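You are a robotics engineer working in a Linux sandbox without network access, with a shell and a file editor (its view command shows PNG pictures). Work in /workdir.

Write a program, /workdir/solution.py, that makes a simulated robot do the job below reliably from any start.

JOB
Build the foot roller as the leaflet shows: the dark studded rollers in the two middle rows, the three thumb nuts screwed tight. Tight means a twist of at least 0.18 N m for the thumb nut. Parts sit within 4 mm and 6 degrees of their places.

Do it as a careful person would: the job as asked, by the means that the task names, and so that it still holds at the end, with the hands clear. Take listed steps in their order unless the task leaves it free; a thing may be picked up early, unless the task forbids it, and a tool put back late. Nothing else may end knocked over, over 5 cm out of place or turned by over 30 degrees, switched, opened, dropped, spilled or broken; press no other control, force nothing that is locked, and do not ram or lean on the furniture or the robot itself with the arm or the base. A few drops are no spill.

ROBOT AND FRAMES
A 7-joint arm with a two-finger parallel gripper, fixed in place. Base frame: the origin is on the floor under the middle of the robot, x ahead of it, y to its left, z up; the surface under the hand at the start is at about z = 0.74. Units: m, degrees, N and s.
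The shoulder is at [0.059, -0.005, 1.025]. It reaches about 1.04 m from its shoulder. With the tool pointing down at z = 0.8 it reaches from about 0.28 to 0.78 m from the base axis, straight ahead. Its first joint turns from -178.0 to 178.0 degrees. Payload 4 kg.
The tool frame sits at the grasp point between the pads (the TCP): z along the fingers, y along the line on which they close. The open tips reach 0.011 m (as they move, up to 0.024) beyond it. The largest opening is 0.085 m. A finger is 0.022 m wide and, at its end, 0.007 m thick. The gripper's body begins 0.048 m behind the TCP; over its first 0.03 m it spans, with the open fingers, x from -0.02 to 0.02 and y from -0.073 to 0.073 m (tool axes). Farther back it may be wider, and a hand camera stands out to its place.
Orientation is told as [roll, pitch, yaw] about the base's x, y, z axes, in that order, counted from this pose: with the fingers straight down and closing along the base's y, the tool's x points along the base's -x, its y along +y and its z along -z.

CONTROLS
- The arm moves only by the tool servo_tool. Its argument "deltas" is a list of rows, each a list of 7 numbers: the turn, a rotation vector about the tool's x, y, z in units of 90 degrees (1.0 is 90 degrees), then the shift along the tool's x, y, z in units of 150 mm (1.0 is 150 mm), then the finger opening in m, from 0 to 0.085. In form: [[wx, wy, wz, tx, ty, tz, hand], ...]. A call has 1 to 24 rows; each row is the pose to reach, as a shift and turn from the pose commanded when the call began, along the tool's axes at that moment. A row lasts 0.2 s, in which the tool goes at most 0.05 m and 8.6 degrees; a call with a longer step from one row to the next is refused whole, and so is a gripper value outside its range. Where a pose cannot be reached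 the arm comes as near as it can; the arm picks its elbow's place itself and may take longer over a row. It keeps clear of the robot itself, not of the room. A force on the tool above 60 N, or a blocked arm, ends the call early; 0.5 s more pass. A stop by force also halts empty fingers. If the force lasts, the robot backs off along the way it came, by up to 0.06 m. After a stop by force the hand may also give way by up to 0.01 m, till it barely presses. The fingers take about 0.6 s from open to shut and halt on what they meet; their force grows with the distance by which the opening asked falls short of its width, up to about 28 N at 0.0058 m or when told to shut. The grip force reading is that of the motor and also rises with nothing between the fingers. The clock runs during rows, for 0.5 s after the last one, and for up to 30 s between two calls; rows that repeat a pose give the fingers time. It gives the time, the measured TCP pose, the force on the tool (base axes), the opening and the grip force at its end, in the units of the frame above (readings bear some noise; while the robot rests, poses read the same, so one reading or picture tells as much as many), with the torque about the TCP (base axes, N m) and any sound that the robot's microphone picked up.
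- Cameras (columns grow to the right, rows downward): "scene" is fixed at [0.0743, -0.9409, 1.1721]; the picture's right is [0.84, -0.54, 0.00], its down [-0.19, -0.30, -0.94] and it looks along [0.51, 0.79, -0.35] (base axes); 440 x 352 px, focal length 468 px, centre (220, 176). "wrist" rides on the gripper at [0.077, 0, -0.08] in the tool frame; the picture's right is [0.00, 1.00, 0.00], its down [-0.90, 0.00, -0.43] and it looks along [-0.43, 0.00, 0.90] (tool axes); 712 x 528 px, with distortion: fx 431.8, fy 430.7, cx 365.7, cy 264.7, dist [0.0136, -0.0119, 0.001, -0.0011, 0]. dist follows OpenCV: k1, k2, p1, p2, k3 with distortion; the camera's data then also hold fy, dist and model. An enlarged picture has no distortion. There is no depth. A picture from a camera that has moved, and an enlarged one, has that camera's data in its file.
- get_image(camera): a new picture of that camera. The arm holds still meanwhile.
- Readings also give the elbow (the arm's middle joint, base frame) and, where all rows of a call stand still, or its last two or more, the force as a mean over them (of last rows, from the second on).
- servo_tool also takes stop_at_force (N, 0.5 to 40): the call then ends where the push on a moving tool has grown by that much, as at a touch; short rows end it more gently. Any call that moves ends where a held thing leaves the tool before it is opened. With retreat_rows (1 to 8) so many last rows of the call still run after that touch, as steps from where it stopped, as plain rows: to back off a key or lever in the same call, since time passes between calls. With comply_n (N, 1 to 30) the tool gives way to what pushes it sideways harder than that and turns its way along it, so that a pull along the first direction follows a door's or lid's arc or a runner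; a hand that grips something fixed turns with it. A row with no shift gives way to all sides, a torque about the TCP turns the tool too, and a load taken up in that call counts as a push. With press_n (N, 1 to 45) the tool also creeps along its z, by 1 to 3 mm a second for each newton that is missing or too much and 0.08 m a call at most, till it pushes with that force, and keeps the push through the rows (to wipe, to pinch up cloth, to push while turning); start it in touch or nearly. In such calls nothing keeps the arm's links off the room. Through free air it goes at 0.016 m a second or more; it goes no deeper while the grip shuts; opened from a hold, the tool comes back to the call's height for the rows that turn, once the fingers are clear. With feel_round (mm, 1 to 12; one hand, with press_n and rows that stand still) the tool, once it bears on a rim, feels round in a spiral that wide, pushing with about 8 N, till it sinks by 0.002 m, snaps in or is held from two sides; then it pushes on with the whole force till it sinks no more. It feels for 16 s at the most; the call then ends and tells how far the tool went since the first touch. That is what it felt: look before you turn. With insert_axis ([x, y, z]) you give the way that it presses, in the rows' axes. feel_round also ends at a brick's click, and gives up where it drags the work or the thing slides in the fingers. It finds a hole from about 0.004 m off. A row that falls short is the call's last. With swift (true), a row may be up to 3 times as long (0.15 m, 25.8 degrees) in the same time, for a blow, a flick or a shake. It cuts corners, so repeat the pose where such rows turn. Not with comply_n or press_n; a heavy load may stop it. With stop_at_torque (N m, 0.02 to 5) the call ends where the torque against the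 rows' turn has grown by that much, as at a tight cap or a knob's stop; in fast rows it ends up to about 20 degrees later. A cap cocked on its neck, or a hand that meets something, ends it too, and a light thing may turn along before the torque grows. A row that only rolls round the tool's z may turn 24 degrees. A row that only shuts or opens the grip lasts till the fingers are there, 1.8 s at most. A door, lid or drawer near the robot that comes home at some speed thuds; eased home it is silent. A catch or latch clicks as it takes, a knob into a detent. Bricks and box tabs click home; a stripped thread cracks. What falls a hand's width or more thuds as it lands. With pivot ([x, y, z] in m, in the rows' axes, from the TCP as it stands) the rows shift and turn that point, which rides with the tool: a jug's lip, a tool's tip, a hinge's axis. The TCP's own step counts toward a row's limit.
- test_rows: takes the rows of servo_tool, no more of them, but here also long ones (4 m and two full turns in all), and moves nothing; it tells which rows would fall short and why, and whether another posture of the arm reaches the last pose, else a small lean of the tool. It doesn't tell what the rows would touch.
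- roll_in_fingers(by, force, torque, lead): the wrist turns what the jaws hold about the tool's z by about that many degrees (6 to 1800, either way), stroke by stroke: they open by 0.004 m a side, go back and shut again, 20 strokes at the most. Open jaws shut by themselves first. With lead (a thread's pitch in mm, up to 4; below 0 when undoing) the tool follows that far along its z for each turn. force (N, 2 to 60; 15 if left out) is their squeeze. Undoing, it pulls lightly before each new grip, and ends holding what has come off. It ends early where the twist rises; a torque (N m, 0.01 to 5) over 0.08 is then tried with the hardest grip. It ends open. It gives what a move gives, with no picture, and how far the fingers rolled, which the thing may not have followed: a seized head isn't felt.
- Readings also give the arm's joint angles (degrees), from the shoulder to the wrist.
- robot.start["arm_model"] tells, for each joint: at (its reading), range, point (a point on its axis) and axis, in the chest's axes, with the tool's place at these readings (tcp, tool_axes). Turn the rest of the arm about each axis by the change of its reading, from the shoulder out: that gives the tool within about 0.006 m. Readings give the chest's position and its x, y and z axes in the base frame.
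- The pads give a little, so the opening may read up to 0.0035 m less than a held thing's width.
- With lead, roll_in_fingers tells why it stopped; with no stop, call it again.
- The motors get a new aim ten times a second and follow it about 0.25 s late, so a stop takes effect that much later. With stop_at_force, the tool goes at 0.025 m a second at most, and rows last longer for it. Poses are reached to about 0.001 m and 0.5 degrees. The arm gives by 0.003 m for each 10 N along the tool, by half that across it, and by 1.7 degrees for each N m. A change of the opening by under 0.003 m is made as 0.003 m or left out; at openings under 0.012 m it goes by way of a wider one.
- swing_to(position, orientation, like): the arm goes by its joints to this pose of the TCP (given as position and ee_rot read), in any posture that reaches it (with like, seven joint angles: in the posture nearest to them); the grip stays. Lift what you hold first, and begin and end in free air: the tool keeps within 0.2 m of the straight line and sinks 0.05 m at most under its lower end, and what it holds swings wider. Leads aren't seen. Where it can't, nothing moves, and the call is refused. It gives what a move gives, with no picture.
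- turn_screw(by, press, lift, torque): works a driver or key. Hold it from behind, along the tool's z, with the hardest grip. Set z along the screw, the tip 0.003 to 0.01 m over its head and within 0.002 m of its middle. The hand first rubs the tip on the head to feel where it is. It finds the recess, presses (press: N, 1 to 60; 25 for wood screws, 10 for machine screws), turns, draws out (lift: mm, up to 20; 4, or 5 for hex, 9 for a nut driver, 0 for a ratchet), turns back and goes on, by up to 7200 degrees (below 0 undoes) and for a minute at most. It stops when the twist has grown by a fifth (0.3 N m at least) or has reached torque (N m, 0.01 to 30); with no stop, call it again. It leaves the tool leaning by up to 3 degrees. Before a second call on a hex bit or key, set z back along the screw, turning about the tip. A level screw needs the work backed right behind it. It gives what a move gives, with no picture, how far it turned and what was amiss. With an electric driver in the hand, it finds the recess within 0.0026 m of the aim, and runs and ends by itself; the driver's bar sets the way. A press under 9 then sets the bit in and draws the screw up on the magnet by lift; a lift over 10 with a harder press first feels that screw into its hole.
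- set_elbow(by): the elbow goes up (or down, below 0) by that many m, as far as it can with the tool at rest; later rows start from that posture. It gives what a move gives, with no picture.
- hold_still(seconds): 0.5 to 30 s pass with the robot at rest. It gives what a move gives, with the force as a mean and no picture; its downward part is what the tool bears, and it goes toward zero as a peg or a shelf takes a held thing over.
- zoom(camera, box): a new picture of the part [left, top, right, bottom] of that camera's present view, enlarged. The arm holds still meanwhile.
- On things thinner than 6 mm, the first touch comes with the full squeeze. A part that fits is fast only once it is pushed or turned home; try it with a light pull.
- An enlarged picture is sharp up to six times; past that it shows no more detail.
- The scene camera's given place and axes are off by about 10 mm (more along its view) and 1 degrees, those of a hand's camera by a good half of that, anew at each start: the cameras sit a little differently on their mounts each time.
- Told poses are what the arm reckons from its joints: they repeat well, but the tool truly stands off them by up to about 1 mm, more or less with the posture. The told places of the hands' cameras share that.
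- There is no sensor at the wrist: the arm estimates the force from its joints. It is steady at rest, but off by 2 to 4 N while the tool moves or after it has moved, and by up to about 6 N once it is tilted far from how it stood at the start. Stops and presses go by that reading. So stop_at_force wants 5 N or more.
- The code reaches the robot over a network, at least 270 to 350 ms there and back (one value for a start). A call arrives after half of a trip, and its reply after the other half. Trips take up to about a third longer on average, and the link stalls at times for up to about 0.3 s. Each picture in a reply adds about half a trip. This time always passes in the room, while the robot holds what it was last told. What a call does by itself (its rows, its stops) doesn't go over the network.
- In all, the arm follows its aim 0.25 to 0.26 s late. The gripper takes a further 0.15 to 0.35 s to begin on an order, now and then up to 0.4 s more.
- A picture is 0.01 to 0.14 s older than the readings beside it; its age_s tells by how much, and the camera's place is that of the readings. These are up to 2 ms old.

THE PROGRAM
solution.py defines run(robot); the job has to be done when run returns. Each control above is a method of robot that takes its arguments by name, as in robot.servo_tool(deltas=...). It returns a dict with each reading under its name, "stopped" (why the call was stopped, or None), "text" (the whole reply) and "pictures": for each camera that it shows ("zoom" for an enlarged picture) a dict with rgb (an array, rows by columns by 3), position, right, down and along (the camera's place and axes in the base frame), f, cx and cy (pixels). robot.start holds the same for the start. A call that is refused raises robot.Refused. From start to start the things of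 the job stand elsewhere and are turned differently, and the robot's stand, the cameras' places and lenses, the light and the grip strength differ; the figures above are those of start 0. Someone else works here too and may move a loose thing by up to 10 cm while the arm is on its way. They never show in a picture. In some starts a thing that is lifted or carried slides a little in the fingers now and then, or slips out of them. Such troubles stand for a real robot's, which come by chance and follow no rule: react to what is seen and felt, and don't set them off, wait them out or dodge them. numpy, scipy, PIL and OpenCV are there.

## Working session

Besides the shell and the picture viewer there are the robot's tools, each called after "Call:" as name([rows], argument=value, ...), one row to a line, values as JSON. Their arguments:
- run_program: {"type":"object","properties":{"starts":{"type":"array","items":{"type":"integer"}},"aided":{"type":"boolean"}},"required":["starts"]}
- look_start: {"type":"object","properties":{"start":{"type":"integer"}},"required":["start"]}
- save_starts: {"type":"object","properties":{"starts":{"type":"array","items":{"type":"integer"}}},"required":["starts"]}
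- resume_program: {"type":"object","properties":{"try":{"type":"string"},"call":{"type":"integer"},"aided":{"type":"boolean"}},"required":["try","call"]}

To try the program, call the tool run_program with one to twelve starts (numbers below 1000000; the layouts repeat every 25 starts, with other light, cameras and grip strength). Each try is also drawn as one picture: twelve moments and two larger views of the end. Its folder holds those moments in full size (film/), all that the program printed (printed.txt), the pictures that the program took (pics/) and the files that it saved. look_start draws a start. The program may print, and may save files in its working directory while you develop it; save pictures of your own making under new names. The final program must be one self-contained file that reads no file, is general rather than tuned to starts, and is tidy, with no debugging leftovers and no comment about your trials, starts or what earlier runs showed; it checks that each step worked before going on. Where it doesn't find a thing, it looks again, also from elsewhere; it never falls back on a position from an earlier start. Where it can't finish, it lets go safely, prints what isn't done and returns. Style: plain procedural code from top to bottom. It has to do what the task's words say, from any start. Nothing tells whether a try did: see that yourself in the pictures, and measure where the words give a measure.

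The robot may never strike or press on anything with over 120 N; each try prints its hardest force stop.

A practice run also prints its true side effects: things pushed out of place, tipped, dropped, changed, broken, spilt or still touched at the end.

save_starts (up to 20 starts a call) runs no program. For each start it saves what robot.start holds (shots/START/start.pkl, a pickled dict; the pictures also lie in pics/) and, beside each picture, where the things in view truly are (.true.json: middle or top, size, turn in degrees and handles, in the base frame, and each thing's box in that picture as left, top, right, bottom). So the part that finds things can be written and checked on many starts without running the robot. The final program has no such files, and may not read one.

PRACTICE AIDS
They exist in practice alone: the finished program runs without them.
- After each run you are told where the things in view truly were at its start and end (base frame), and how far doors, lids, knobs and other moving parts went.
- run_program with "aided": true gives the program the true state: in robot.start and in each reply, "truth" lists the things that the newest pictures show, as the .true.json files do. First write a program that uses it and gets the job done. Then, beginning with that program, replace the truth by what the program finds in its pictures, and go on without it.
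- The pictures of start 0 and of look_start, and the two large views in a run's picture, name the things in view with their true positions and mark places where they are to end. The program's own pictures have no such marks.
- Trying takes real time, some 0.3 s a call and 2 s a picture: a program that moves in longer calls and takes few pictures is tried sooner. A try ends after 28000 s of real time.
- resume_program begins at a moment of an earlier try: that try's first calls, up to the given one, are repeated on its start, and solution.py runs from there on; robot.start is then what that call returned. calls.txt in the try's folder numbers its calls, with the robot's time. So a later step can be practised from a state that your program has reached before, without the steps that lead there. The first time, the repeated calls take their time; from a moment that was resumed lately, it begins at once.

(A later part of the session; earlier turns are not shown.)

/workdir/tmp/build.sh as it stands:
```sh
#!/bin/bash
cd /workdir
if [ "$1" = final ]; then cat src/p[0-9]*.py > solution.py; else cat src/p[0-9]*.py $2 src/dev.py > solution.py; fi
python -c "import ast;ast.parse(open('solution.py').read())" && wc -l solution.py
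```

```bash
cd /workdir && cat src/p3_see.py src/p4_room.py
```

```text
# ---------------------------------------------------------------- seeing

def develop(picture):
    """A picture without distortion, with its tints and the lie of its edges."""
    lens = np.array([[picture["f"], 0, picture["cx"]], [0, picture.get("fy", picture["f"]), picture["cy"]], Z])
    maps = cv2.initUndistortRectifyMap(lens, np.array(picture.get("dist", np.zeros(5))), None, lens,
                                       picture["rgb"].shape[1::-1], cv2.CV_32FC1)
    image = cv2.remap(picture["rgb"].astype(np.float32), *maps, cv2.INTER_CUBIC, borderMode=cv2.BORDER_REPLICATE)
    red, green, blue = np.log(cv2.GaussianBlur(image, (0, 0), 1.2).clip(0) + 2).transpose(2, 0, 1)
    image = cv2.GaussianBlur(image, (0, 0), 0.7) / np.median(image)
    return SimpleNamespace(lens=lens, image=image, tints=np.dstack([red - green, green - blue, green]),
                           grain=grain_of(image), tool=S.tool, width=S.width)


def grain_of(image):
    """For each pixel a complex number: twice the angle of the edge there, and up to 1 for its clearness."""
    slope = (cv2.Sobel(image, cv2.CV_32F, 1, 0) + 1j * cv2.Sobel(image, cv2.CV_32F, 0, 1)) / 8
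    energy = (abs(slope) ** 2).sum(2)
    floor = (FAINT * (image.mean(2) + 0.2)) ** 2 + 0.3 * cv2.GaussianBlur(energy, (0, 0), 2.5)
    return -(slope ** 2).sum(2) / (energy + floor)


def look():
    read(S.robot.hold_still(seconds=0.5))
    return develop(S.robot.get_image(camera="wrist")["pictures"]["wrist"])


def eye_of(view):
    return (view.tool @ S.mount)[:3, 3]


def project(view, points):
    rays = carry(inv(view.tool @ S.mount), points) @ view.lens.T
    return rays[..., :2] / np.maximum(rays[..., 2:], 1e-3)


def sample(image, pixels):
    """The image's values at these pixels (rows, columns, 2); zero outside it."""
    pixels = pixels.astype(np.float32)
    if np.iscomplexobj(image):
        return sample(image.real.copy(), pixels) + 1j * sample(image.imag.copy(), pixels)
    return cv2.remap(image, pixels, None, cv2.INTER_LINEAR)


def in_sight(view, points, things):
    """Which points lie within the picture, hidden neither by the fingers nor by these things."""
    pixels = project(view, points)
    seen = ((pixels > 4) & (pixels < np.array(view.image.shape[1::-1]) - 5)).all(1)
    fingers = [(view.tool @ place, half + S.doubt, None) for place, half, _ in finger_solids(round(view.width, 3))]
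    for place, half, axis in fingers + placed_solids(things):
        half = half - 0.0003 if axis is None else half * np.where(np.arange(3) == axis, 0.98, 0.7)
        start = carry(inv(place), points)
        way = carry(inv(place), eye_of(view)) - start + 1e-12
        a, b = (-half - start) / way, (half - start) / way
        enter, leave = np.minimum(a, b).max(1), np.maximum(a, b).min(1)
        seen &= (enter > leave) | (leave < 0) | (enter > 1)
    return seen


def seen_edges(view, kind, place, others):
    """The edges in sight of a thing at that place, in its own frame, and their share of all its edges."""
    edges = outline(kind, carry(inv(place), eye_of(view)))
    own = [] if kind in ("rail", "nut") else [thing(kind, place)]
    if kind == "frame":
        own += [thing(part.kind, place @ part.seat) for part in S.built]
    seen = in_sight(view, carry(place, edges[:, :3]), own + list(others))
    return edges[seen], seen.mean()


def traced(view, edges, places):
    """Where these edges fall in the picture, for one or many places, and which way they run there."""
    points, ahead = [np.einsum("...ij,nj->...ni", places[..., :3, :3], p) + places[..., None, :3, 3]
                     for p in (edges[:, :3], edges[:, :3] + 1e-4 * edges[:, 3:])]
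    pixels = project(view, points)
    way = project(view, ahead) - pixels
    return pixels, way / (norm(way, axis=-1, keepdims=True) + 1e-12)


def agreement(view, edges, places, blur=0.0):
    """For each place, how well the picture's edges follow the thing's; 1 at best."""
    pixels, way = traced(view, edges, np.array(places))
    grain = view.grain
    if blur:
        grain = cv2.GaussianBlur(grain.real.copy(), (0, 0), blur) + 1j * cv2.GaussianBlur(grain.imag.copy(), (0, 0), blur)
    return (sample(grain, pixels) * (way[..., 0] - 1j * way[..., 1]) ** 2).real.sum(1) / max(len(edges), 10)


def edge_offsets(view, pixels, way, reach):
    """How far beside each point the picture has an edge of the same direction, and how clear that is."""
    across = way[:, ::-1] * (-1, 1)
    steps = np.arange(-reach - 1, reach + 1.1, 0.5)
    probes = pixels[:, None] + steps[:, None] * across[:, None]
    profile = sum(sample(view.image, probes + k * way[:, None]) for k in (-1, 0, 1)) / 3
    slope = norm(profile[:, 2:] - profile[:, :-2], axis=2)
    clear = (sample(view.grain, probes[:, 2:-2]) * (way[:, :1] - 1j * way[:, 1:]) ** 2).real.clip(0)
    left, middle, right = slope[:, :-2], slope[:, 1:-1], slope[:, 2:]
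    merit = clear * np.sqrt(middle) * ((middle >= left) & (middle > right)) * np.exp(-(steps[2:-2] / reach) ** 2)
    best = np.arange(len(pixels)), merit.argmax(1)
    bend = np.minimum(left - 2 * middle + right, -1e-9)[best]
    offsets = steps[2:-2][best[1]] + (0.25 * (left - right)[best] / bend).clip(-0.25, 0.25)
    return offsets, across, clear[best] * (merit[best] > 0)


def fit(view, kind, guess, spread, others=(), reaches=(6, 4, 3, 2, 2)):
    """Lays a thing's outline on the picture's edges.

    The spread tells how far it may be from the guess: along its axes and about them.
    The result has its place, its match with the picture and the share of it that is in sight.
    """
    spread = np.r_[spread[:3], np.radians(spread[3:])]
    change, place = np.zeros(6), guess
    for reach in reaches:
        edges, share = seen_edges(view, kind, place, others)
        if len(edges) < 10:
            return SimpleNamespace(**vars(thing(kind, guess)), match=0.0, share=share)
        pixels, way = traced(view, edges, place)
        offsets, across, clear = edge_offsets(view, pixels, way, reach)
        nudged = np.array([guess @ small_move(change + 1e-5 * unit) for unit in np.eye(6)])
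        slopes = ((traced(view, edges, nudged)[0] - pixels) * across).sum(2).T / 1e-5
        weighted = slopes.T * clear / (1 + (2.5 * offsets / reach) ** 2) / EDGE_NOISE ** 2
        change = change + np.linalg.solve(weighted @ slopes + np.diag(spread ** -2.0),
                                          weighted @ offsets - change / spread ** 2)
        place = guess @ small_move(change)
    return SimpleNamespace(**vars(thing(kind, place)), match=agreement(view, edges, [place])[0], share=share)


def around(guess, *moves):
    """All places that these shifts along a thing's axes and turns about them give."""
    return [guess @ small_move(np.r_[move[:3], np.radians(move[3:])]) for move in product(*moves)]


def steps_to(limit, step):
    return np.arange(-round(limit / step), round(limit / step) + 1) * step


def best_of(view, kind, places, others=()):
    """The one of these places at which the thing suits the picture best."""
    edges = seen_edges(view, kind, places[len(places) // 2], others)[0]
    if len(edges) < 10:
        return places[len(places) // 2]
    return places[agreement(view, edges[::len(edges) // 150 + 1], places, blur=1.5).argmax()]


def tinted(view, kind):
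    low, high = TINTS[kind]
    tints = view.tints - S.table_tint
    return ((tints > low) & (tints < high)).all(2).astype(np.float32)


def tint_share(view, one, others=()):
    """How much of a thing has its kind's colour."""
    half = HALF[one.kind]
    points = carry(one.place, np.array(list(product(np.linspace(-0.8, 0.8, 12), (-0.4, 0, 0.4), (0.5,)))) * half)
    points = points[in_sight(view, points, others)]
    return sample(tinted(view, one.kind), project(view, points)[None]).mean() if len(points) else 0.0


def level_grid(view, middle, span, cell, others):
    """A level grid round a point: its places, their pixels and which of them are in sight."""
    steps = steps_to(span, cell)
    grid = middle + steps[:, None, None] * Y + steps[None, :, None] * X
    free = in_sight(view, grid[::4, ::4].reshape(-1, 3), others).reshape(grid[::4, ::4].shape[:2])
    return grid, project(view, grid), cv2.resize(free.astype(np.float32), grid.shape[:2])


def spot(view, kind, middle, span, cell, others=()):
    """Likely places of things of a kind that lie level, within a span round a point at their height."""
    top = 0 if kind in ROLLERS else HALF[kind][2]
    depth = eye_of(view)[2] - middle[2] - top
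    grid, pixels, free = level_grid(view, middle + top * Z, span, cell, others)
    smooth = cv2.GaussianBlur(view.image, (0, 0), 0.35 * cell * view.lens[0, 0] / depth)
    size = (fft.next_fast_len(len(grid) + round(max(HALF[kind]) / cell)),) * 2
    grain = fft.fft2(grain_of(sample(smooth, pixels)) * free, size)
    edges = outline(kind, (depth + top) * Z)
    flat = (edges[:, 0] + 1j * edges[:, 1]) * depth / (depth + top - edges[:, 2]) / cell
    best, best_yaw = np.zeros(grid.shape[:2]), np.zeros(grid.shape[:2])
    for yaw in np.arange(0, np.pi, np.pi if kind == "nut" else 1.2 * cell / max(HALF[kind])):
        points, way = flat * np.exp(1j * yaw), (edges[:, 3] + 1j * edges[:, 4]) * np.exp(1j * yaw)
        stencil = np.zeros(size, np.complex64)
        np.add.at(stencil, (np.rint(points.imag).astype(int), np.rint(points.real).astype(int)), way ** 2)
        score = fft.ifft2(grain * fft.fft2(stencil).conj()).real[:len(grid), :len(grid)] / len(points)
        best_yaw[score > best] = np.degrees(yaw)
        best = np.maximum(best, score)
    colour = sample(tinted(view, kind), pixels) * free
    best *= cv2.GaussianBlur(colour, (0, 0), min(HALF[kind][:2]) / 2 / cell) > 0.3
    apart = 2 * round(0.008 / cell) + 1
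    peaks = np.argwhere((best == cv2.dilate(best, np.ones((apart, apart)))) & (best > 0.1))
    peaks = sorted(map(tuple, peaks), key=lambda peak: -best[peak])
    return [pose(grid[peak] - top * Z, turn(best_yaw[peak] * Z)) for peak in peaks]

# ---------------------------------------------------------------- keeping clear

def surroundings(without=None):
    built = [thing(part.kind, S.frame.place @ part.seat) for part in S.built]
    return [one for one in S.fixtures + [S.frame] + built + S.loose if one is not without]


def skin(solid, spacing):
    """Points on a solid's surface."""
    place, half, axis = solid
    points = np.array(list(product(*[np.linspace(-1, 1, int(2 * h / spacing) + 2) for h in half])))
    points = points[abs(points).max(1) == 1]
    if axis is not None:
        across = np.arange(3) != axis
        points[:, across] *= (abs(points[:, across]).max(1) / (norm(points[:, across], axis=1) + 1e-9))[:, None]
    return carry(place, points * half)


@cache
def hand_skin(opening):
    """Points on the hand, each with the room it needs beyond what the fingertips do."""
    found = []
    for solid in hand_solids(opening):
        back = -solid[0][2, 3]
        spacing, margin = (0.004, 0) if back < 0.015 else (0.007, 0.002) if back < 0.12 else (0.016, 0.01)
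        points = skin(solid, spacing)
        found.append(np.c_[points, np.full(len(points), margin)])
    return np.vstack(found)


def distances(points, placed):
    """How far each point is from the nearest of these solids, up to 0.05; negative inside one."""
    nearest = np.full(len(points), 0.05)
    low, high = points.min(0) - 0.05, points.max(0) + 0.05
    for place, half, axis in placed:
        extent = abs(place[:3, :3]) @ half
        if (place[:3, 3] + extent < low).any() or (place[:3, 3] - extent > high).any():
            continue
        local = (points - place[:3, 3]) @ place[:3, :3]
        outside = abs(local) - half
        if axis is not None:
            outside = np.c_[outside[:, axis], norm(np.delete(local, axis, 1), axis=1) - half[1]]
        nearest = np.minimum(nearest, norm(outside.clip(0), axis=1) + outside.max(1).clip(None, 0))
    return nearest


def room(tools, points, placed):
    """The least room that these points, riding with the tool, have at any of these poses."""
    least = 1.0
    for tool in tools:
        moved = carry(tool, points[:, :3])
        least = min(least, (np.minimum(distances(moved, placed), moved[:, 2] - TABLE) - points[:, 3]).min())
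    return least


def load_skin():
    """Points on the hand as it is now, and on what it holds."""
    points = hand_skin(round(S.width, 3))
    for solid in placed_solids([S.held] if S.held else []):
        points = np.vstack([points, np.pad(skin(solid, 0.005), ((0, 0), (0, 1)))])
    return points


def upward(tool):
    """The steepest way up that stays between the fingers."""
    way = Z - tool[:3, 1] * tool[2, 1]
    return way / norm(way)


def raised(tool, by):
    return shifted(tool, by * upward(tool))


def travel(goal, opening=None):
    """Goes to the goal over the top of things and round the leaflet. Tells whether it got there."""
    set_fingers(opening or S.opening)
    points, placed = load_skin(), placed_solids(surroundings())
    wanted = min(0.012, room([S.tool, goal], points, placed) - 0.0005)
    routes = [[goal]] if gap(S.tool, goal)[0] < 0.05 else []
    for rise, back in sorted(product((0, 0.04, 0.1, 0.2), (0, 0.05, 0.1, 0.2)), key=sum):
        corners = []
        for end in (S.tool, goal):
            over = shifted(end, max(0, CARRY_Z + rise - carry(end, points[:, :3])[:, 2].min()) * Z)
            corners.append([over, shifted(over, -back * end[:3, 2] * (1, 1, 0) - back * X / 2)][:1 + (back > 0)])
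        routes.append(corners[0] + corners[1][::-1] + [goal])
    best_room, best_route = -1, None
    for route in routes:
        way, start, yaw = [], S.tool, S.yaw
        for corner in route:
            leg, yaw = line_to(start, corner, yaw, 0.015)
            way, start = way + leg, corner
        least = room(way, points, placed) - max(0, max(map(stretch, way)) - FULL_REACH)
        if least > best_room:
            best_room, best_route = least, route
        if least >= wanted:
            break
    if best_room < min(wanted, 0.002):
        return False
    return all(move(corner) for corner in best_route[:-1] if gap(S.tool, corner)[0] > 0.003) and move(goal)


def cheapest(choices, without=None):
    """Of choices with a cost, a tool pose and an opening, the best that the arm reaches and the hand has room at."""
    choices = [choice for choice in choices if stretch(choice.tool) < FULL_REACH - 0.004]
    for choice in choices:
        yaw = heading(np.cross(choice.tool[:3, 1], Z))
        wound = abs(nearest_angle(yaw - easy_yaw(choice.tool[:3, 3]), 0))
        turned = np.degrees(np.arccos(np.clip((np.sum(choice.tool[:3, :3] * S.tool[:3, :3]) - 1) / 2, -1, 1)))
        choice.cost += (wound / 130) ** 2 + 100 * (wound > 140) + turned / 120
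        choice.cost += 60 * max(0, stretch(choice.tool) - EASY_REACH)
    placed = placed_solids(surroundings(without))
    best_cost, best = 100, None
    for choice in sorted(choices, key=lambda choice: choice.cost):
        if choice.cost >= best_cost:
            break
        least = 1.0
        for lift in (0, LOOK_UP / 2, LOOK_UP):
            least = min(least, room([raised(choice.tool, lift)], hand_skin(choice.opening), placed))
            cost = choice.cost + (1500 * max(0, 0.004 - least) if least > 0.0005 else np.inf)
            if cost >= best_cost:
                break
        else:
            best_cost, best = cost, choice
    return best


def level_like(place):
    """The same place and length direction, with z as far up as it goes."""
    x = place[:3, 0]
    y = np.cross(Z, x) / norm(np.cross(Z, x))
    return pose(place[:3, 3], np.c_[x, y, np.cross(x, y)])


def turnings(kind):
    """The turns that leave a part as it was, each with a cost."""
    if kind == "nut":
        return [(0, turn(yaw * Z)) for yaw in range(0, 360, 6)]
    spins = steps_to(32, 8) if kind in ROLLERS else [0]
    return [(abs(spin) / 16, turn(yaw * Z) @ turn(spin * X)) for yaw in (0, 180) for spin in spins]


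def plan_grasp(part):
    """The tool pose and the opening with which to take a part, or None.

    Beside an obstacle the hand may open wider and stand off-centre; the closing finger then draws the part in.
    """
    grip = GRIPS[part.kind]
    body = level_like(part.place) if part.kind in ROLLERS else part.place
    bodies = [(cost, body @ pose(axes=axes)) for cost, axes in turnings(part.kind)]
    choices = []
    for pitch, along, aside, higher in product(grip.pitches, grip.alongs, grip.asides, grip.highers):
        height = higher - grip.depth + PAD * (np.cos(np.radians(pitch)) + abs(np.sin(np.radians(pitch))))
        hold = pose([along, aside, height], attitude(180, pitch)) @ pose((PAD - TIP) * Z)
        cost = abs(pitch - grip.pitches[0]) / 20 + abs(along / HALF[part.kind][0]) * 5 + abs(aside) / 0.005 + higher / 0.0015
        choices += [SimpleNamespace(cost=cost + more, tool=turned @ hold, opening=grip.opening + 2 * abs(aside))
                    for more, turned in bodies]
    return cheapest(choices, part)


def plan_seating(seat):
    """The tool pose that brings the held part into its seat, or None."""
    choices = []
    for _, axes in turnings(S.held.kind):
        tool = seat @ pose(axes=axes) @ inv(S.held.place)
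        choices.append(SimpleNamespace(cost=np.degrees(np.arcsin(abs(tool[2, 1]))) / 16, tool=tool,
                                       opening=GRIPS[S.held.kind].opening))
    return cheapest(choices)
```

```bash
cd /workdir && cat src/p5_find.py
```

```text
# ---------------------------------------------------------------- finding things

def view_middle(view, height):
    camera = view.tool @ S.mount
    return camera[:3, 3] + camera[:3, 2] * (height - camera[2, 3]) / camera[2, 2]


def on_table(place):
    """The level pose on the table nearest to a frame's, taking the half turn that points away from the robot."""
    return pose([*place[:2, 3], TABLE], turn(nearest_angle(2 * heading(place[:3, 0]), 0) / 2 * Z))


def rise():
    """Lifts the hand clear of everything and brings it to the middle of the table."""
    goal = pose([OVERVIEW[0][0], OVERVIEW[0][1], OVERVIEW_Z], attitude(180, OVERVIEW[0][2]))
    if S.frame and S.tool[2, 3] < OVERVIEW_Z - 0.01:
        travel(pose(goal[:3, 3], S.tool[:3, :3]))
    move(shifted(S.tool, max(0, OVERVIEW_Z - S.tool[2, 3]) * Z))
    swing(goal)


def overview(aside=0.0):
    """Pictures of the whole table from above."""
    rise()
    set_fingers(OPEN)
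    views = []
    for x, y, lean in OVERVIEW:
        move(pose([x - abs(aside) / 2, y + aside, OVERVIEW_Z], attitude(180, lean)))
        views.append(look())
    return views


def find_frame(views):
    """The view that shows the frame best and the frame as it shows there, or None."""
    found = []
    for view in views:
        for guess in spot(view, "frame", view_middle(view, TABLE), 0.33, 0.003)[:3]:
            seen = fit(view, "frame", on_table(guess), (0.01, 0.01, 0.01, 1, 1, 3), reaches=(8, 6, 4, 3, 2, 2))
            if seen.match > 0.4 and seen.share > 0.25:
                found.append((view, seen))
    return max(found, key=lambda pair: pair[1].match * pair[1].share ** 0.25, default=None)


def solve_mount(given, sightings):
    """Sets the camera's mount and the frame's place so that they agree with every sighting of the frame."""
    def frame_at(unknowns):
        return S.frame.place @ small_move([*unknowns[6:8], 0, 0, 0, unknowns[8]])

    def errors(unknowns):
        found = [unknowns[:3] / 0.008, unknowns[3:6] / 0.012]
        for tool, seen in sightings:
            off = inv(frame_at(unknowns)) @ tool @ given @ small_move(unknowns[:6]) @ seen
            found += [off[:3, 3] / 0.0005, Rotation.from_matrix(off[:3, :3]).as_rotvec() / 0.003]
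        return np.concatenate(found)

    result = least_squares(errors, np.zeros(9), x_scale=0.01, loss="soft_l1")
    S.mount, S.frame.place = given @ small_move(result.x[:6]), frame_at(result.x)
    return np.sqrt(np.mean(result.fun[6:] ** 2))


def calibrate(view, seen):
    """Finds how the camera truly sits on the hand by looking at the frame from several sides."""
    given = S.mount
    S.frame = thing("frame", on_table(seen.place))
    sightings = [(view.tool, inv(view.tool @ S.mount) @ seen.place)]
    misfit = solve_mount(given, sightings)
    for x, y, z, yaw, lean, toward in FRAME_VIEWS:
        move(shifted(pose([x, y, z], attitude(yaw, lean, toward)), S.frame.place[:3, 3]))
        view = look()
        places = around(S.frame.place, *[steps_to(0.016, 0.001)] * 2, steps_to(0.006, 0.006), [0], [0], [0])
        seen = fit(view, "frame", best_of(view, "frame", places), (0.005, 0.005, 0.005, 1, 1, 1))
        if seen.match > 0.5:
            sightings.append((view.tool, inv(view.tool @ S.mount) @ seen.place))
            misfit = solve_mount(given, sightings)
    if len(sightings) < len(FRAME_VIEWS) or misfit > 2:
        S.mount, S.frame = given, None
        return False
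    S.doubt = 0.001
    return True


def find_leaflet(views):
    """The leaflet, which stands behind the frame, or None."""
    behind = pose(S.frame.place[:3, 3] + (WALL_END + FOOT_X + 0.05) * X)
    places = around(behind, steps_to(0.05, 0.003), steps_to(0.075, 0.003), [0], [0], [0], steps_to(6, 1))
    views = sorted(views, key=lambda view: -seen_edges(view, "leaflet", behind, ())[1])[:3]
    guesses = [best_of(view, "leaflet", places) for view in views]
    for view in views:
        guesses += [fit(view, "leaflet", guess, (0.003, 0.003, 1e-4, 0.01, 0.01, 1)).place for guess in guesses[:3]]
    matches = [np.mean([agreement(view, seen_edges(view, "leaflet", guess, ())[0], [guess])[0] for view in views])
               for guess in guesses]
    return thing("leaflet", guesses[np.argmax(matches)]) if max(matches) > 0.2 else None


def find_trays(views):
    """The green trays, each measured in the picture taken most nearly from above it."""
    found, cell = [], 0.001
    for view in views:
        grid, pixels, free = level_grid(view, view_middle(view, TABLE + TRAY_TOP), 0.33, cell, ())
        green = (sample(tinted(view, "tray"), pixels) * free > 0.5).astype(np.uint8)
        green = cv2.morphologyEx(green, cv2.MORPH_OPEN, np.ones((3, 3)))
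        for contour in cv2.findContours(green, cv2.RETR_EXTERNAL, cv2.CHAIN_APPROX_SIMPLE)[0]:
            middle, size, yaw = cv2.minAreaRect(contour)
            if 0.24 < min(size) * cell and max(size) * cell < 0.32:
                place = pose([*grid[0, 0, :2] + np.array(middle) * cell, TABLE], turn(yaw * Z))
                found.append((norm((place[:3, 3] - eye_of(view))[:2]), tray(place, *(np.array(size) + 1) * cell / 2)))
    trays = []
    for _, one in sorted(found, key=lambda pair: pair[0]):
        if all(gap(one.place, other.place)[0] > 0.15 for other in trays):
            trays.append(one)
    return trays


def resting_heights(kind, point):
    """The heights at which the middle of such a part may lie there."""
    half = HALF[kind][2]
    for one in S.fixtures:
        if one.kind == "tray" and (abs(carry(inv(one.place), point)[:2]) < one.half).all():
            return [TABLE + half + (TRAY_CLEATS if kind == "rail" else TRAY_FLOOR)]
    if (abs(carry(inv(S.frame.place), point)[:2]) < HALF["frame"][:2]).all():
        return [TABLE + half + top for top in np.arange(FLOOR_TOP, STUD_TOP, 0.009)]
    return [TABLE + half]


def locate(view, kind, guess):
    """Fits a loose part that shows at the guess, trying the heights at which it may rest."""
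    eye, found = eye_of(view), []
    screens = [one for one in S.fixtures if one.kind == "leaflet"]
    heights = resting_heights(kind, guess[:3, 3])
    spread = (0.003, 0.003, 0.001, 0.5, 0.5, 3) if len(heights) == 1 else (0.003, 0.003, 0.004, 4, 4, 3)
    for height in heights:
        along_ray = (guess[:3, 3] - eye) * (height - guess[2, 3]) / (guess[2, 3] - eye[2])
        found.append(fit(view, kind, shifted(guess, along_ray), spread, screens))
    best = max(found, key=lambda one: one.match)
    colour = tint_share(view, best, screens)
    best.merit = best.match * colour * best.share ** 0.5 * (best.match > 0.3 and colour > 0.8 and best.share > 0.4)
    return best


def overlap(a, b):
    core = carry(a.place, steps_to(HALF[a.kind][0] - 0.005, 0.004)[:, None] * X)
    return distances(core, placed_solids([b])).min() < 0.003


def spot_parts(view, kind, middle, span, cell):
    screens = [one for one in S.fixtures if one.kind == "leaflet"]
    found = [locate(view, kind, guess) for guess in spot(view, kind, middle, span, cell, screens)[:16]]
    return [one for one in found if one.merit > 0]


def find_parts(views):
    """All parts that are not built in yet."""
    found, parts = [], []
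    for view, kind in product(views, GRIPS):
        if sum(part.kind == kind for part in S.built) < sum(step[0] == kind for step in STEPS):
            found += spot_parts(view, kind, view_middle(view, TABLE + TRAY_FLOOR + HALF[kind][2]), 0.36, 0.002)
    built = [thing(part.kind, S.frame.place @ part.seat) for part in S.built]
    for one in sorted(found, key=lambda one: -one.merit):
        taken = parts + [other for other in built if other.kind == one.kind]
        missing = sum(step[0] == one.kind for step in STEPS) - sum(other.kind == one.kind for other in taken)
        if missing and not any(overlap(one, other) for other in taken):
            parts.append(one)
    return parts


def survey(aside=0.0):
    """Looks over the table and notes where everything is. Tells whether the frame and the leaflet were found."""
    views = overview(aside)
    S.table_tint = np.median([view.tints[:300:4, ::4] for view in views[-3:]], (0, 1, 2))
    sighting = find_frame(views)
    if S.frame is None and not (sighting and calibrate(*sighting)):
        return False
    if sighting and gap(on_table(sighting[1].place), S.frame.place)[0] > 0.025:
        S.frame.place = on_table(sighting[1].place)
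    leaflet = next((one for one in S.fixtures if one.kind == "leaflet"), None) or find_leaflet(views)
    if leaflet is None:
        return False
    S.fixtures = [leaflet] + find_trays(views)
    S.loose = find_parts(views)
    return True
```

```bash
cd /workdir && cat src/p6_steps.py src/dev.py
```

```text
# ---------------------------------------------------------------- the steps

def holding():
    return S.held is not None and abs(S.width - GRIPS[S.held.kind].width) < 0.004


def in_fingers(kind, place):
    """A part's pose in the tool frame once the jaws have centred and squared it."""
    up = place[:3, 2] * (1, 0, 1)
    if kind in ROLLERS:
        up = np.cross(place[:3, 0], Y) * np.sign(np.cross(place[:3, 0], Y) @ -Z)
    up = up / norm(up)
    return thing(kind, pose(place[:3, 3] * (1, 0, 1), np.c_[np.cross(-Y, up), -Y, up]))


def see_again(part):
    """Finds a loose part again from close by; it may have been moved."""
    view = look()
    found = spot_parts(view, part.kind, part.place[:3, 3], 0.2, 0.001) + [locate(view, part.kind, part.place)]
    others = [one for one in surroundings(part) if one.kind == part.kind]
    found = [one for one in found if one.merit > 0 and not any(overlap(one, other) for other in others)]
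    best = max(found, key=lambda one: one.merit, default=None)
    near = [one for one in found if gap(one.place, part.place)[0] < 0.004 and one.merit > 0.8 * best.merit]
    if best:
        part.place = max(near, key=lambda one: one.merit, default=best).place
    return best is not None


def pick(part):
    """Takes a loose part. Tells whether the fingers hold it."""
    grasp = plan_grasp(part)
    for _ in range(4):
        if grasp is None:
            return False
        if not travel(raised(grasp.tool, LOOK_UP), grasp.opening) or not see_again(part):
            return False
        grasp = plan_grasp(part)
        if grasp and gap(raised(grasp.tool, LOOK_UP), S.tool) < (0.006, 0) and grasp.opening == S.opening:
            break
    else:
        return False
    align(raised(grasp.tool, LOOK_UP))
    move(grasp.tool, step=0.005, touch=7)
    if gap(S.tool, grasp.tool)[0] > 0.004 or not align(grasp.tool):
        move(raised(S.tool, LOOK_UP))
        return False
    S.held = in_fingers(part.kind, inv(S.tool) @ part.place)
    set_fingers(0)
    if not holding():
        release()
        return False
    S.loose = [one for one in S.loose if one is not part]
    return move(shifted(S.tool, LOOK_UP * Z), step=0.015) and holding()


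def release():
    """Opens the fingers a little and draws them up."""
    opening = GRIPS[S.held.kind].opening
    S.held = None
    set_fingers(max(opening, S.width + 0.008))
    move(raised(S.tool, LOOK_UP), step=0.01)


def see_held(view):
    """Finds where the part now sits in the fingers; it may have slid."""
    kind, guess = S.held.kind, view.tool @ S.held.place
    spread = (0.003, 0.0006, 0.003, 0.3, 3, 0.3)
    seen = fit(view, kind, guess, spread)
    places = around(guess, steps_to(0.02, 0.001), [0], steps_to(0.012, 0.002), [0], steps_to(24, 3), [0])
    slid = fit(view, kind, best_of(view, kind, places), spread)
    if slid.match > seen.match + 0.04:
        seen = slid
    if seen.match > 0.25:
        S.held.place = inv(view.tool) @ seen.place
    return seen.match > 0.25


def see_frame(view):
    """Finds the frame, with what is built into it, as it shows from here."""
    screens = [thing(S.held.kind, view.tool @ S.held.place)] if S.held else []
    spread = (0.002, 0.002, 0.0006, 0.15, 0.15, 0.7)
    guess = on_table(S.frame.place)
    seen = fit(view, "frame", guess, spread, screens)
    places = around(guess, *[steps_to(0.012, 0.001)] * 2, [0], [0], [0], steps_to(3, 1))
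    pushed = fit(view, "frame", best_of(view, "frame", places, screens), spread, screens)
    if pushed.match > seen.match + 0.04:
        seen = pushed
    if seen.match > 0.3:
        S.frame.place = seen.place
    return seen.match > 0.3


def insert(seat):
    """Sets the held part into its seat. Tells whether it went all the way down."""
    hover = GRIPS[S.held.kind].hover * Z
    plan = plan_seating(S.frame.place @ seat)
    for _ in range(6):
        if plan is None or not travel(shifted(plan.tool, hover)) or not holding():
            return False
        view = look()
        if not (see_held(view) and see_frame(view)):
            return False
        plan = plan_seating(S.frame.place @ seat)
        if plan is None:
            return False
        distance, angle = gap(shifted(plan.tool, hover), S.tool)
        if distance > 0.005 or angle > 4:
            continue
        align(shifted(plan.tool, hover))
        move(shifted(plan.tool, -0.001 * Z), step=0.004, touch=6)
        read(S.robot.hold_still(seconds=0.5))
        if not holding():
            return False
        if S.tool[2, 3] - plan.tool[2, 3] < 0.002:
            return True
        move(shifted(S.tool, (plan.tool[2, 3] - S.tool[2, 3]) * Z + hover), step=0.01)
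    return False


def sits_right(kind, seat):
    """Looks whether a part that has been let go lies in its seat."""
    view = look()
    see_frame(view)
    place = S.frame.place @ seat
    seen = fit(view, kind, place, (0.002, 0.002, 0.002, 2, 2, 2), [S.frame], reaches=(10, 6, 4, 3, 2))
    off = inv(place) @ seen.place
    tilt = np.degrees(np.arccos(min(1, off[2, 2] if kind == "nut" else off[0, 0])))
    return seen.match > 0.25 and tint_share(view, seen) > 0.6 and abs(off[:3, 3]).max() < 0.0035 and tilt < 5


def tighten(seat):
    """Screws the nut that sits on a stud down till it is tight. Tells whether it is."""
    rolled = 0.0
    for _ in range(8):
        height = max(0.0, NUT_TRAVEL - rolled / 360 * NUT_LEAD / 1000) + TIP - 0.003
        place = carry(S.frame.place @ seat, height * Z)
        grip = pose(place, attitude(S.yaw if rolled else easy_yaw(place)))
        if not rolled:
            if not travel(raised(grip, LOOK_UP), NUT_GRIP.opening) or not see_frame(look()):
                return False
            grip[:3, 3] = carry(S.frame.place @ seat, height * Z)
            align(raised(grip, LOOK_UP))
            move(grip, step=0.005, touch=7)
        if not align(grip):
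            return False
        before = S.joints[-1]
        reply = S.robot.roll_in_fingers(by=720, force=15, torque=NUT_TORQUE, lead=NUT_LEAD)
        read(reply, reply["joint angles"][-1] - before)
        S.opening = round(S.width, 3)
        rolled += abs(reply["fingers rolled"])
        if "torque asked" in (reply["stopped"] or ""):
            move(raised(S.tool, LOOK_UP), step=0.01)
            return True
    return False


def put_aside():
    """Sets what the fingers hold down on a free spot of the table and lets go."""
    if holding():
        kind = S.held.kind
        placed = placed_solids(surroundings())
        spots = [np.array([x, y, TABLE + HALF[kind][2]]) for x in (0.42, 0.36) for y in steps_to(0.4, 0.05)]
        for spot_ in sorted(spots, key=lambda point: norm(point - S.tool[:3, 3])):
            rest = pose(spot_, turn(90 * Z))
            plan = plan_seating(rest) if distances(carry(rest, outline(kind, Z)[:, :3]), placed).min() > 0.035 else None
            if plan and travel(raised(plan.tool, LOOK_UP)):
                move(raised(plan.tool, -0.02), step=0.005, touch=6)
                break
    if S.held:
        release()


def build_in(kind, seat):
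    """Does one step of the leaflet with the nearest loose part of that kind. Tells whether it is done."""
    parts = [one for one in S.loose if one.kind == kind]
    part = min(parts, key=lambda one: gap(one.place, S.frame.place @ seat)[0], default=None)
    if part is None or not pick(part) or not insert(shifted(seat, NUT_TRAVEL * Z * (kind == "nut"))):
        return False
    release()
    return (kind != "nut" or tighten(seat)) and sits_right(kind, seat)


def run(robot):
    S.robot, S.opening, S.held, S.frame = robot, OPEN, None, None
    S.fixtures, S.loose, S.built = [], [], []
    S.yaw = easy_yaw(np.array(robot.start["position"])) + robot.start["joint angles"][-1]
    read(robot.start)
    camera = robot.start["pictures"]["wrist"]
    S.mount = inv(S.tool) @ pose(camera["position"], np.c_[camera["right"], camera["down"], camera["along"]])
    S.doubt = 0.006

    if any(survey(aside) for aside in ASIDES):
        for kind, place, yaw in STEPS:
            seat = pose(place, turn(yaw * Z))
            done = build_in(kind, seat)
            for aside in ASIDES * 2:
                if done:
                    break
                put_aside()
                survey(aside)
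                done = build_in(kind, seat)
            if not done:
                break
            S.built.append(SimpleNamespace(kind=kind, seat=seat))
    put_aside()
    rise()
    left = [kind for kind, _, _ in STEPS[len(S.built):]]
    print("Not done: " + ", ".join(left) if left else "The foot roller is built.")


# ================================================================ development wrapper (not in the final program)
import pickle, time, traceback
np.set_printoptions(precision=1, suppress=True, linewidth=200)
LOG = open("log.txt", "w", buffering=1)
D = SimpleNamespace(n=0, calls=0, time=0, truth=None, depth=0, notes=[])
def log(*a): print(f"[{D.calls:3d} {D.time:5.0f}]", "  " * D.depth, *a, file=LOG)
def _rel(a, b):
    d = inv(a) @ b
    return np.r_[d[:3, 3] * 1000, Rotation.from_matrix(d[:3, :3]).as_rotvec(degrees=True)]
def _tool(t):
    y, l = yaw_and_lean(t[:3, :3])
    return f"{t[:3,3]*1000} y{y:.0f} l{norm(l):.0f}"
def _true(kind, p):
    T = [t for t in D.truth or [] if kind in t["name"] and "leaflet" not in t["name"]]
    if not T: return ""
    t = min(T, key=lambda t: norm(np.array(t["centre"]) - p))
    return f"err {(p - t['centre'])*1000} (tilt {t['tilt']})"
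class Spy:
    def __init__(s, r): s.r, s.start = r, r.start; s.Refused = r.Refused
    def __getattr__(s, name):
        def call(**k):
            D.calls += 1
            r = getattr(s.r, name)(**k)
            D.time = r.get("time_s", D.time)
            if name == "get_image":
                D.n += 1; D.truth = r.get("truth")
                p = dict(r["pictures"]["wrist"]); p["jpg"] = cv2.imencode(".png", p.pop("rgb"))[1]
                st = {k: v for k, v in vars(S).items() if k != "robot"}
                pickle.dump(dict(p, tool=S.tool, width=S.width, truth=D.truth, state=st), open(f"v{D.n:03d}.pkl", "wb"))
            if name == "roll_in_fingers": log("roll:", r["stopped"], r.get("fingers rolled"), r["position"], r["torque"], r["gripper_width"], repr(r["text"][-160:]) if not r.get("fingers rolled") else "")
            elif r.get("stopped"): log("STOP", name, r["stopped"][:90], r["position"], r["force"], r["gripper_width"])
            if "sound" in r and r["sound"]: log("SOUND", r["sound"]); D.notes.append(f"sound@{D.calls}")
            return r
        return call
def _wrap(name, after=None, before=None, quiet=False):
    f = globals()[name]
    def g(*a, **k):
        if before: before(*a, **k)
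        D.depth += 1; t = time.process_time()
        r = f(*a, **k)
        D.depth -= 1; t = time.process_time() - t
        if r is False or r is None and name.startswith("plan"): D.notes.append(f"{name}@{D.calls}")
        if not quiet or not r: log(name, r if isinstance(r, (bool, np.bool_)) or r is None else "", after(r, *a, **k) if after else "", f"cpu{t:.0f}" if t > 4 else "")
        return r
    globals()[name] = g
_fit = fit
def fit(*a, **k):
    r = _fit(*a, **k); D.fits = getattr(D, "fits", [])[-3:] + [r]; return r
_wrap("survey", lambda r, *a: " ".join(f"{p.kind[:3]}{p.place[:3,3]*1000}{p.merit:.2f}" for p in S.loose))
_wrap("calibrate", lambda r, *a: f"mount {S.mount[:3,3]*1000} frame {S.frame and S.frame.place[:2,3]*1000}")
_wrap("plan_grasp", lambda r, p: r and f"{_tool(r.tool)} cost {r.cost:.1f} open {r.opening:.3f} stretch {stretch(r.tool):.3f}", quiet=True)
_wrap("plan_seating", quiet=True)
_wrap("travel", lambda r, g, *a: f"{_tool(g)} at {_tool(S.tool)}", quiet=True)
_wrap("see_again", lambda r, p: f"v{D.n} {p.place[:3,3]*1000} {_true(p.kind, p.place[:3,3])} tool {_tool(S.tool)} j{S.joints.round()}")
def _b(v): D.h0 = S.held.place.copy()
_wrap("see_held", lambda r, v: f"v{D.n} slid {_rel(D.h0, S.held.place)} m {D.fits[-2].match:.2f}/{D.fits[-1].match:.2f} {_true(S.held.kind, (v.tool@S.held.place)[:3,3])}", _b)
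def _c(v): D.f0 = S.frame.place.copy()
_wrap("see_frame", lambda r, v: f"v{D.n} {_rel(D.f0, S.frame.place)} m {D.fits[-2].match:.2f}/{D.fits[-1].match:.2f} {_true('frame', S.frame.place[:3,3]+0.0345*Z)}", _c)
_wrap("pick", lambda r, p: f"w {S.width} {_tool(S.tool)}")
_wrap("insert", lambda r, s: f"{_tool(S.tool)} j{S.joints.round()} off {(carry(inv(S.frame.place@s), (S.tool@S.held.place)[:3,3]))*1000 if S.held else ''}")
_wrap("sits_right", lambda r, k, s: f"{_rel(S.frame.place@s, D.fits[-1].place)} m {D.fits[-1].match:.2f} {_true(k, (S.frame.place@s)[:3,3])}")
_wrap("tighten")
_wrap("build_in", None, lambda k, s: log("---", k, s[:3,3]*1000), quiet=True)
_run = run
def run(robot):
    try: _run(Spy(robot))
    except Exception: log(traceback.format_exc()); print(traceback.format_exc()[-600:])
    print("notes:", " ".join(D.notes), "| pics", D.n, "calls", D.calls, "cpu", round(time.process_time()))
```

```bash
cd /workdir && tmp/build.sh
```

```text
1219 solution.py
```

Call:
run_program(starts=[8], aided=true)

```text
start 8: the program ran to its end; ended at 1510 s after 789 calls; force stops 0; side effects: none; picture: runs/010_start8/film.png
truly, at the start (base frame, m): foot roller frame middle [0.64, -0.1, 0.774], turned -90.0 degrees; ribbed roller middle [0.552, 0.254, 0.762], turned -90.0 degrees; ribbed roller middle [0.614, 0.126, 0.762], turned -90.0 degrees; studded roller middle [0.552, 0.126, 0.762], turned -90.0 degrees; studded roller middle [0.676, 0.254, 0.762], turned -90.0 degrees; studded roller middle [0.676, 0.126, 0.762], turned -90.0 degrees; studded roller middle [0.738, 0.126, 0.762], turned -90.0 degrees; ribbed roller middle [0.614, 0.254, 0.762], turned -90.0 degrees; ribbed roller middle [0.738, 0.254, 0.762], turned -90.0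 degrees; cover rail middle [0.645, -0.3, 0.762], turned -90.0 degrees; cover rail middle [0.645, -0.352, 0.762], turned -90.0 degrees; cover rail middle [0.645, -0.404, 0.762], turned -90.0 degrees; thumb nut middle [0.386, -0.241, 0.748], turned 74.0 degrees; thumb nut middle [0.726, -0.489, 0.754], turned -26.0 degrees; thumb nut middle [0.76, -0.574, 0.748], turned -67.0 degrees; roller tray middle [0.645, 0.19, 0.748], turned -90.0 degrees
truly, at the end (base frame, m): foot roller frame middle [0.64, -0.1, 0.774], turned -90.0 degrees; ribbed roller middle [0.552, 0.254, 0.762], turned -90.0 degrees; ribbed roller middle [0.614, 0.126, 0.762], turned -90.0 degrees; studded roller middle [0.419, -0.049, 0.756], turned -90.0 degrees; studded roller middle [0.676, 0.254, 0.762], turned -90.0 degrees; studded roller middle [0.614, -0.041, 0.773], turned -90.0 degrees; studded roller middle [0.42, 0.097, 0.756], turned -89.0 degrees; ribbed roller middle [0.614, 0.254, 0.762], turned -90.0 degrees; ribbed roller middle [0.738, 0.254, 0.762], turned -90.0 degrees; cover rail middle [0.645, -0.3, 0.762], turned -90.0 degrees; cover rail middle [0.645, -0.352, 0.762], turned -90.0 degrees; cover rail middle [0.645, -0.404, 0.762], turned -90.0 degrees; thumb nut middle [0.386, -0.241, 0.748], turned 74.0 degrees; thumb nut middle [0.726, -0.489, 0.754], turned -26.0 degrees; thumb nut middle [0.76, -0.574, 0.748], turned -67.0 degrees; foot roller leaflet middle [0.877, -0.1, 0.873], turned -90.0 degrees
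Not done: studded, studded, studded, ribbed, ribbed, ribbed, ribbed, rail, rail, rail, nut, nut, nut
notes: insert@107 build_in@107 see_again@206 pick@206 build_in@206 see_again@239 pick@239 build_in@239 insert@337 build_in@337 insert@450 build_in@450 insert@562 build_in@562 insert@666 build_in@666 insert@778 build_in@778 | pics 111 calls 789 cpu 222
```

```bash
cd /workdir && head -c 7000 runs/010_start8/log.txt
```

```text
[ 36    75]    calibrate True mount [ 77.2  -4.9 -86.5] frame [641.9 -99.5] 
[ 36    75]  survey True rai[ 645.7 -405.3  762. ]0.83 rai[ 646.3 -353.6  762. ]0.83 nut[ 726.4 -491.1  754.4]0.78 rai[ 646.5 -301.3  762. ]0.77 nut[ 388.3 -241.5  748.4]0.72 rib[615.3 256.4 762.1]0.69 nut[ 761.1 -574.6  748.5]0.68 rib[553.1 256.6 762.1]0.67 stu[677.7 256.8 761.5]0.62 stu[553.7 127.9 761.3]0.59 rib[615.2 128.2 761.9]0.58 rib[739.4 256.5 761.9]0.56 stu[677.6 128.7 761.7]0.52 stu[740.5 127.3 761.2]0.50 cpu23
[ 36    75]  --- studded [-26.   59.5  33. ]
[ 41   102]      see_again True v12 [553.  127.2 761.6] err [ 1.   1.2 -0.4] (tilt 0) tool [553.5 127.2 811.1] y-90 l0 j[156. -67. 105.  93.  67.  75.  27.] 
[ 52   120]    pick True w 0.0312 [553.4 127.2 809.9] y-90 l1 
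[ 57   127]      see_held True v13 slid [ 0.7 -0.3  0.8 -0.   0.9 -0.2] m 0.41/0.45 err [1.5 1.5 0.8] (tilt 1) 
[ 57   127]      see_frame True v13 [-0.3  0.3 -0.2 -0.  -0.1 -0.1] m 0.69/0.69 err [1.6 0.8 0.3] (tilt 0) 
[ 62   136]      STOP servo_tool stopped in row 10: the force on the tool changed by as much as was asked; the commanded po [0.6144, -0.04, 0.792] [0.6, -1.1, 1.9] 0.0312
[ 67   142]      see_held True v14 slid [ 0.3 -0.  -0.1 -0.   0.7 -0.1] m 0.45/0.45 err [2.  2.1 0.4] (tilt 1) 
[ 67   142]      see_frame True v14 [-0.  -0.1 -0.   0.  -0.  -0.1] m 0.68/0.68 err [1.5 0.6 0.2] (tilt 0) 
[ 72   151]      STOP servo_tool stopped in row 10: the force on the tool changed by as much as was asked; the commanded po [0.6154, -0.0414, 0.7929] [1.1, 0.2, 2.1] 0.0312
[ 77   157]      see_held True v15 slid [-0.2 -0.  -0.2 -0.   0.2 -0. ] m 0.45/0.45 err [1.4 1.6 1. ] (tilt 2) 
[ 77   157]      see_frame True v15 [-0.   0.   0.1  0.   0.   0.1] m 0.70/0.70 err [1.5 0.7 0.4] (tilt 0) 
[ 79   163]      STOP servo_tool stopped in row 11: the force on the tool changed by as much as was asked; the commanded po [0.6149, -0.0411, 0.7924] [1.0, -0.6, 0.5] 0.0312
[ 84   169]      see_held True v16 slid [ 0.2  0.   0.1 -0.   0.  -0. ] m 0.44/0.44 err [1.9 2.2 1.3] (tilt 2) 
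[ 84   169]      see_frame True v16 [-0.   0.2  0.1 -0.   0.   0. ] m 0.70/0.70 err [1.5 0.9 0.5] (tilt 0) 
[ 89   178]      STOP servo_tool stopped in row 10: the force on the tool changed by as much as was asked; the commanded po [0.6152, -0.0416, 0.7928] [0.4, 0.0, 2.5] 0.0312
[ 94   184]      see_held True v17 slid [ 0.1  0.   0.1 -0.   0.1 -0.1] m 0.44/0.44 err [1.7 1.7 0.8] (tilt 1) 
[ 94   184]      see_frame True v17 [ 0.1 -0.4  0.  -0.  -0.  -0. ] m 0.68/0.68 err [1.6 0.5 0.5] (tilt 0) 
[ 99   193]      STOP servo_tool stopped in row 10: the force on the tool changed by as much as was asked; the commanded po [0.6148, -0.0417, 0.7928] [1.4, 0.3, 1.7] 0.0312
[104   199]      see_held True v18 slid [-0.2 -0.  -0.2 -0.   0.2 -0. ] m 0.44/0.44 err [1.7 1.3 0.6] (tilt 2) 
[104   199]      see_frame True v18 [-0.1  0.1  0.1  0.   0.  -0. ] m 0.70/0.70 err [1.5 0.6 0.6] (tilt 0) 
[105   203]      STOP servo_tool stopped in row 10: the force on the tool changed by as much as was asked; the commanded po [0.6154, -0.0413, 0.7925] [0.1, 0.5, 1.2] 0.0312
[107   207]    insert False [615.2 -42.1 818.4] y-90 l1 j[140. -71. 102.  82.  68.  81.  52.] off [-0.9  0.2 28. ] cpu7
[107   207]  build_in False  cpu8
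[111   215]  STOP servo_tool stopped in row 9: the force on the tool changed by as much as was asked; the commanded pos [0.4195, -0.0514, 0.775] [1.0, -0.1, 0.8] 0.0312
[141   268]  survey True rai[ 646.  -405.3  762.1]0.84 rai[ 646.4 -353.6  762. ]0.83 rai[ 646.6 -301.3  762.1]0.79 nut[ 726.9 -491.1  754.4]0.78 nut[ 387.6 -241.6  748.5]0.71 nut[ 760.7 -574.6  748.5]0.69 rib[614.9 256.2 762.1]0.68 rib[552.7 256.4 762.1]0.65 stu[677.2 256.4 761.5]0.63 stu[420.7 -50.7 755.4]0.63 rib[614.7 128.1 762. ]0.62 rib[738.9 256.1 761.9]0.55 stu[678.8 126.8 761.4]0.52 stu[740.9 127.1 761.3]0.49 cpu16
[141   268]  --- studded [-26.   59.5  33. ]
[146   294]      see_again True v26 [677.6 127.1 762. ] err [ 1.6  1.1 -0. ] (tilt 0) tool [678.4 126.4 809.3] y-90 l0 j[166. -73. 109.  62.  66.  83.  47.] 
[157   312]    pick True w 0.0312 [678.3 127.6 810. ] y-90 l0 
[162   319]      see_held True v27 slid [ 0.3 -0.2  0.7 -0.   0.8 -0.1] m 0.39/0.39 err [2.1 1.1 1.1] (tilt 1) 
[162   319]      see_frame True v27 [ 0.2  0.2 -0.1 -0.  -0.  -0. ] m 0.72/0.72 err [1.7 0.8 0.5] (tilt 0) 
[166   327]      STOP servo_tool stopped in row 11: the force on the tool changed by as much as was asked; the commanded po [0.6153, -0.0394, 0.7924] [-0.3, -0.7, 1.4] 0.0312
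[171   333]      see_held True v28 slid [ 0.1 -0.  -0.2 -0.   0.6 -0.1] m 0.41/0.41 err [1.3 1.4 0.9] (tilt 1) 
[171   333]      see_frame True v28 [-0.1 -0.1 -0.1  0.   0.  -0. ] m 0.70/0.70 err [1.6 0.7 0.4] (tilt 0) 
[176   343]      STOP servo_tool stopped in row 11: the force on the tool changed by as much as was asked; the commanded po [0.6154, -0.0403, 0.7926] [0.7, 1.6, 1.5] 0.0312
[181   349]      see_held True v29 slid [-0.2 -0.  -0.1 -0.  -0.  -0.1] m 0.40/0.40 err [2.1 1.2 0.6] (tilt 2) 
[181   349]      see_frame True v29 [ 0.1  0.1  0.1 -0.  -0.   0. ] m 0.70/0.70 err [1.7 0.8 0.5] (tilt 0) 
[186   358]      STOP servo_tool stopped in row 10: the force on the tool changed by as much as was asked; the commanded po [0.6152, -0.0405, 0.7929] [-0.9, 0.0, 2.5] 0.0312
[191   364]      see_held True v30 slid [ 0.2  0.   0.2 -0.   0.2 -0.1] m 0.44/0.44 err [1.6 1.9 1.1] (tilt 2) 
[191   364]      see_frame True v30 [-0.1 -0.1 -0.  -0.   0.   0. ] m 0.68/0.68 err [1.6 0.6 0.4] (tilt 0) 
[197   375]    insert True [615.5 -40.9 792.1] y-90 l1 j[141. -71. 106.  83.  68.  76.  52.] off [-0.5 -0.1  1.7] cpu5
[201   380]      see_frame True v31 [-0.2  0.1 -0.  -0.   0.   0. ] m 0.70/0.70 err [1.4 0.8 0.4] (tilt 0) 
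[201   380]    sits_right True [-0.4 -0.3  0.2 -1.8  2.1  0.2] m 0.51 err [ 1.6  2.4 -0.2] (tilt 0) 
[201   380]  --- studded [26.  59.5 33. ]
[206   388]      see_again False v32 [740.9 127.1 761.3] err [ 2.9  1.1 -0.7] (tilt 0) tool [740.9 127.7 811.4] y-90 l0 j[174. -81.  95.  38.  81.  94.  59.] 
[206   388]    pick False w 0.0424 [740.9 127.7 811.4] y-90 l0 
[206   388]  build_in False  
[234   441]  survey True rai[ 645.5 -405.2  762. ]0.84 rai[ 646.  -353.6  761.9]0.82 rai[ 646.2 -301.3  762. ]0.78 nut[ 727.5 -490.6  754.4]0.78 nut[ 388.4 -241.4  748.4]0.71 rib[615.1 256.5 762.1]0.69 nut[ 760.1 -575.2  748.4]0.68 rib[552.9 256.5 762.1]0.67 stu[421.2 -50.5 755.5]0.65 stu[677.5 256.8 761.6]0.62 rib[615.1 128.3 762. ]0.62 rib[739.3 256.4 761.9]0.56 stu[740.5 127.2 761.2]0.46 cpu22
[234   441]  --- studded [26.  59.5 33. ]
[239   473]      see_again False v40 [740.5 127.2 761.2] err [ 2.5  1.2 -0.8] (tilt 0) tool [740.2 127.5 811.2] y-90 l0 j[174. -78. 105.  38.  71.  90.  60.] 
[239   473]    pick False w 0.0416 [740.2 127.5 811.2] y-90 l0 
[239   473]  build_in False  
[267   526]  survey True rai[ 646.1 -353.5  762.1]0.83 rai[ 646.4 -301.   761.9]0.82 rai[ 646.  -406.1  761.8]0.81 nut[ 726.3 -490.8  754
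```

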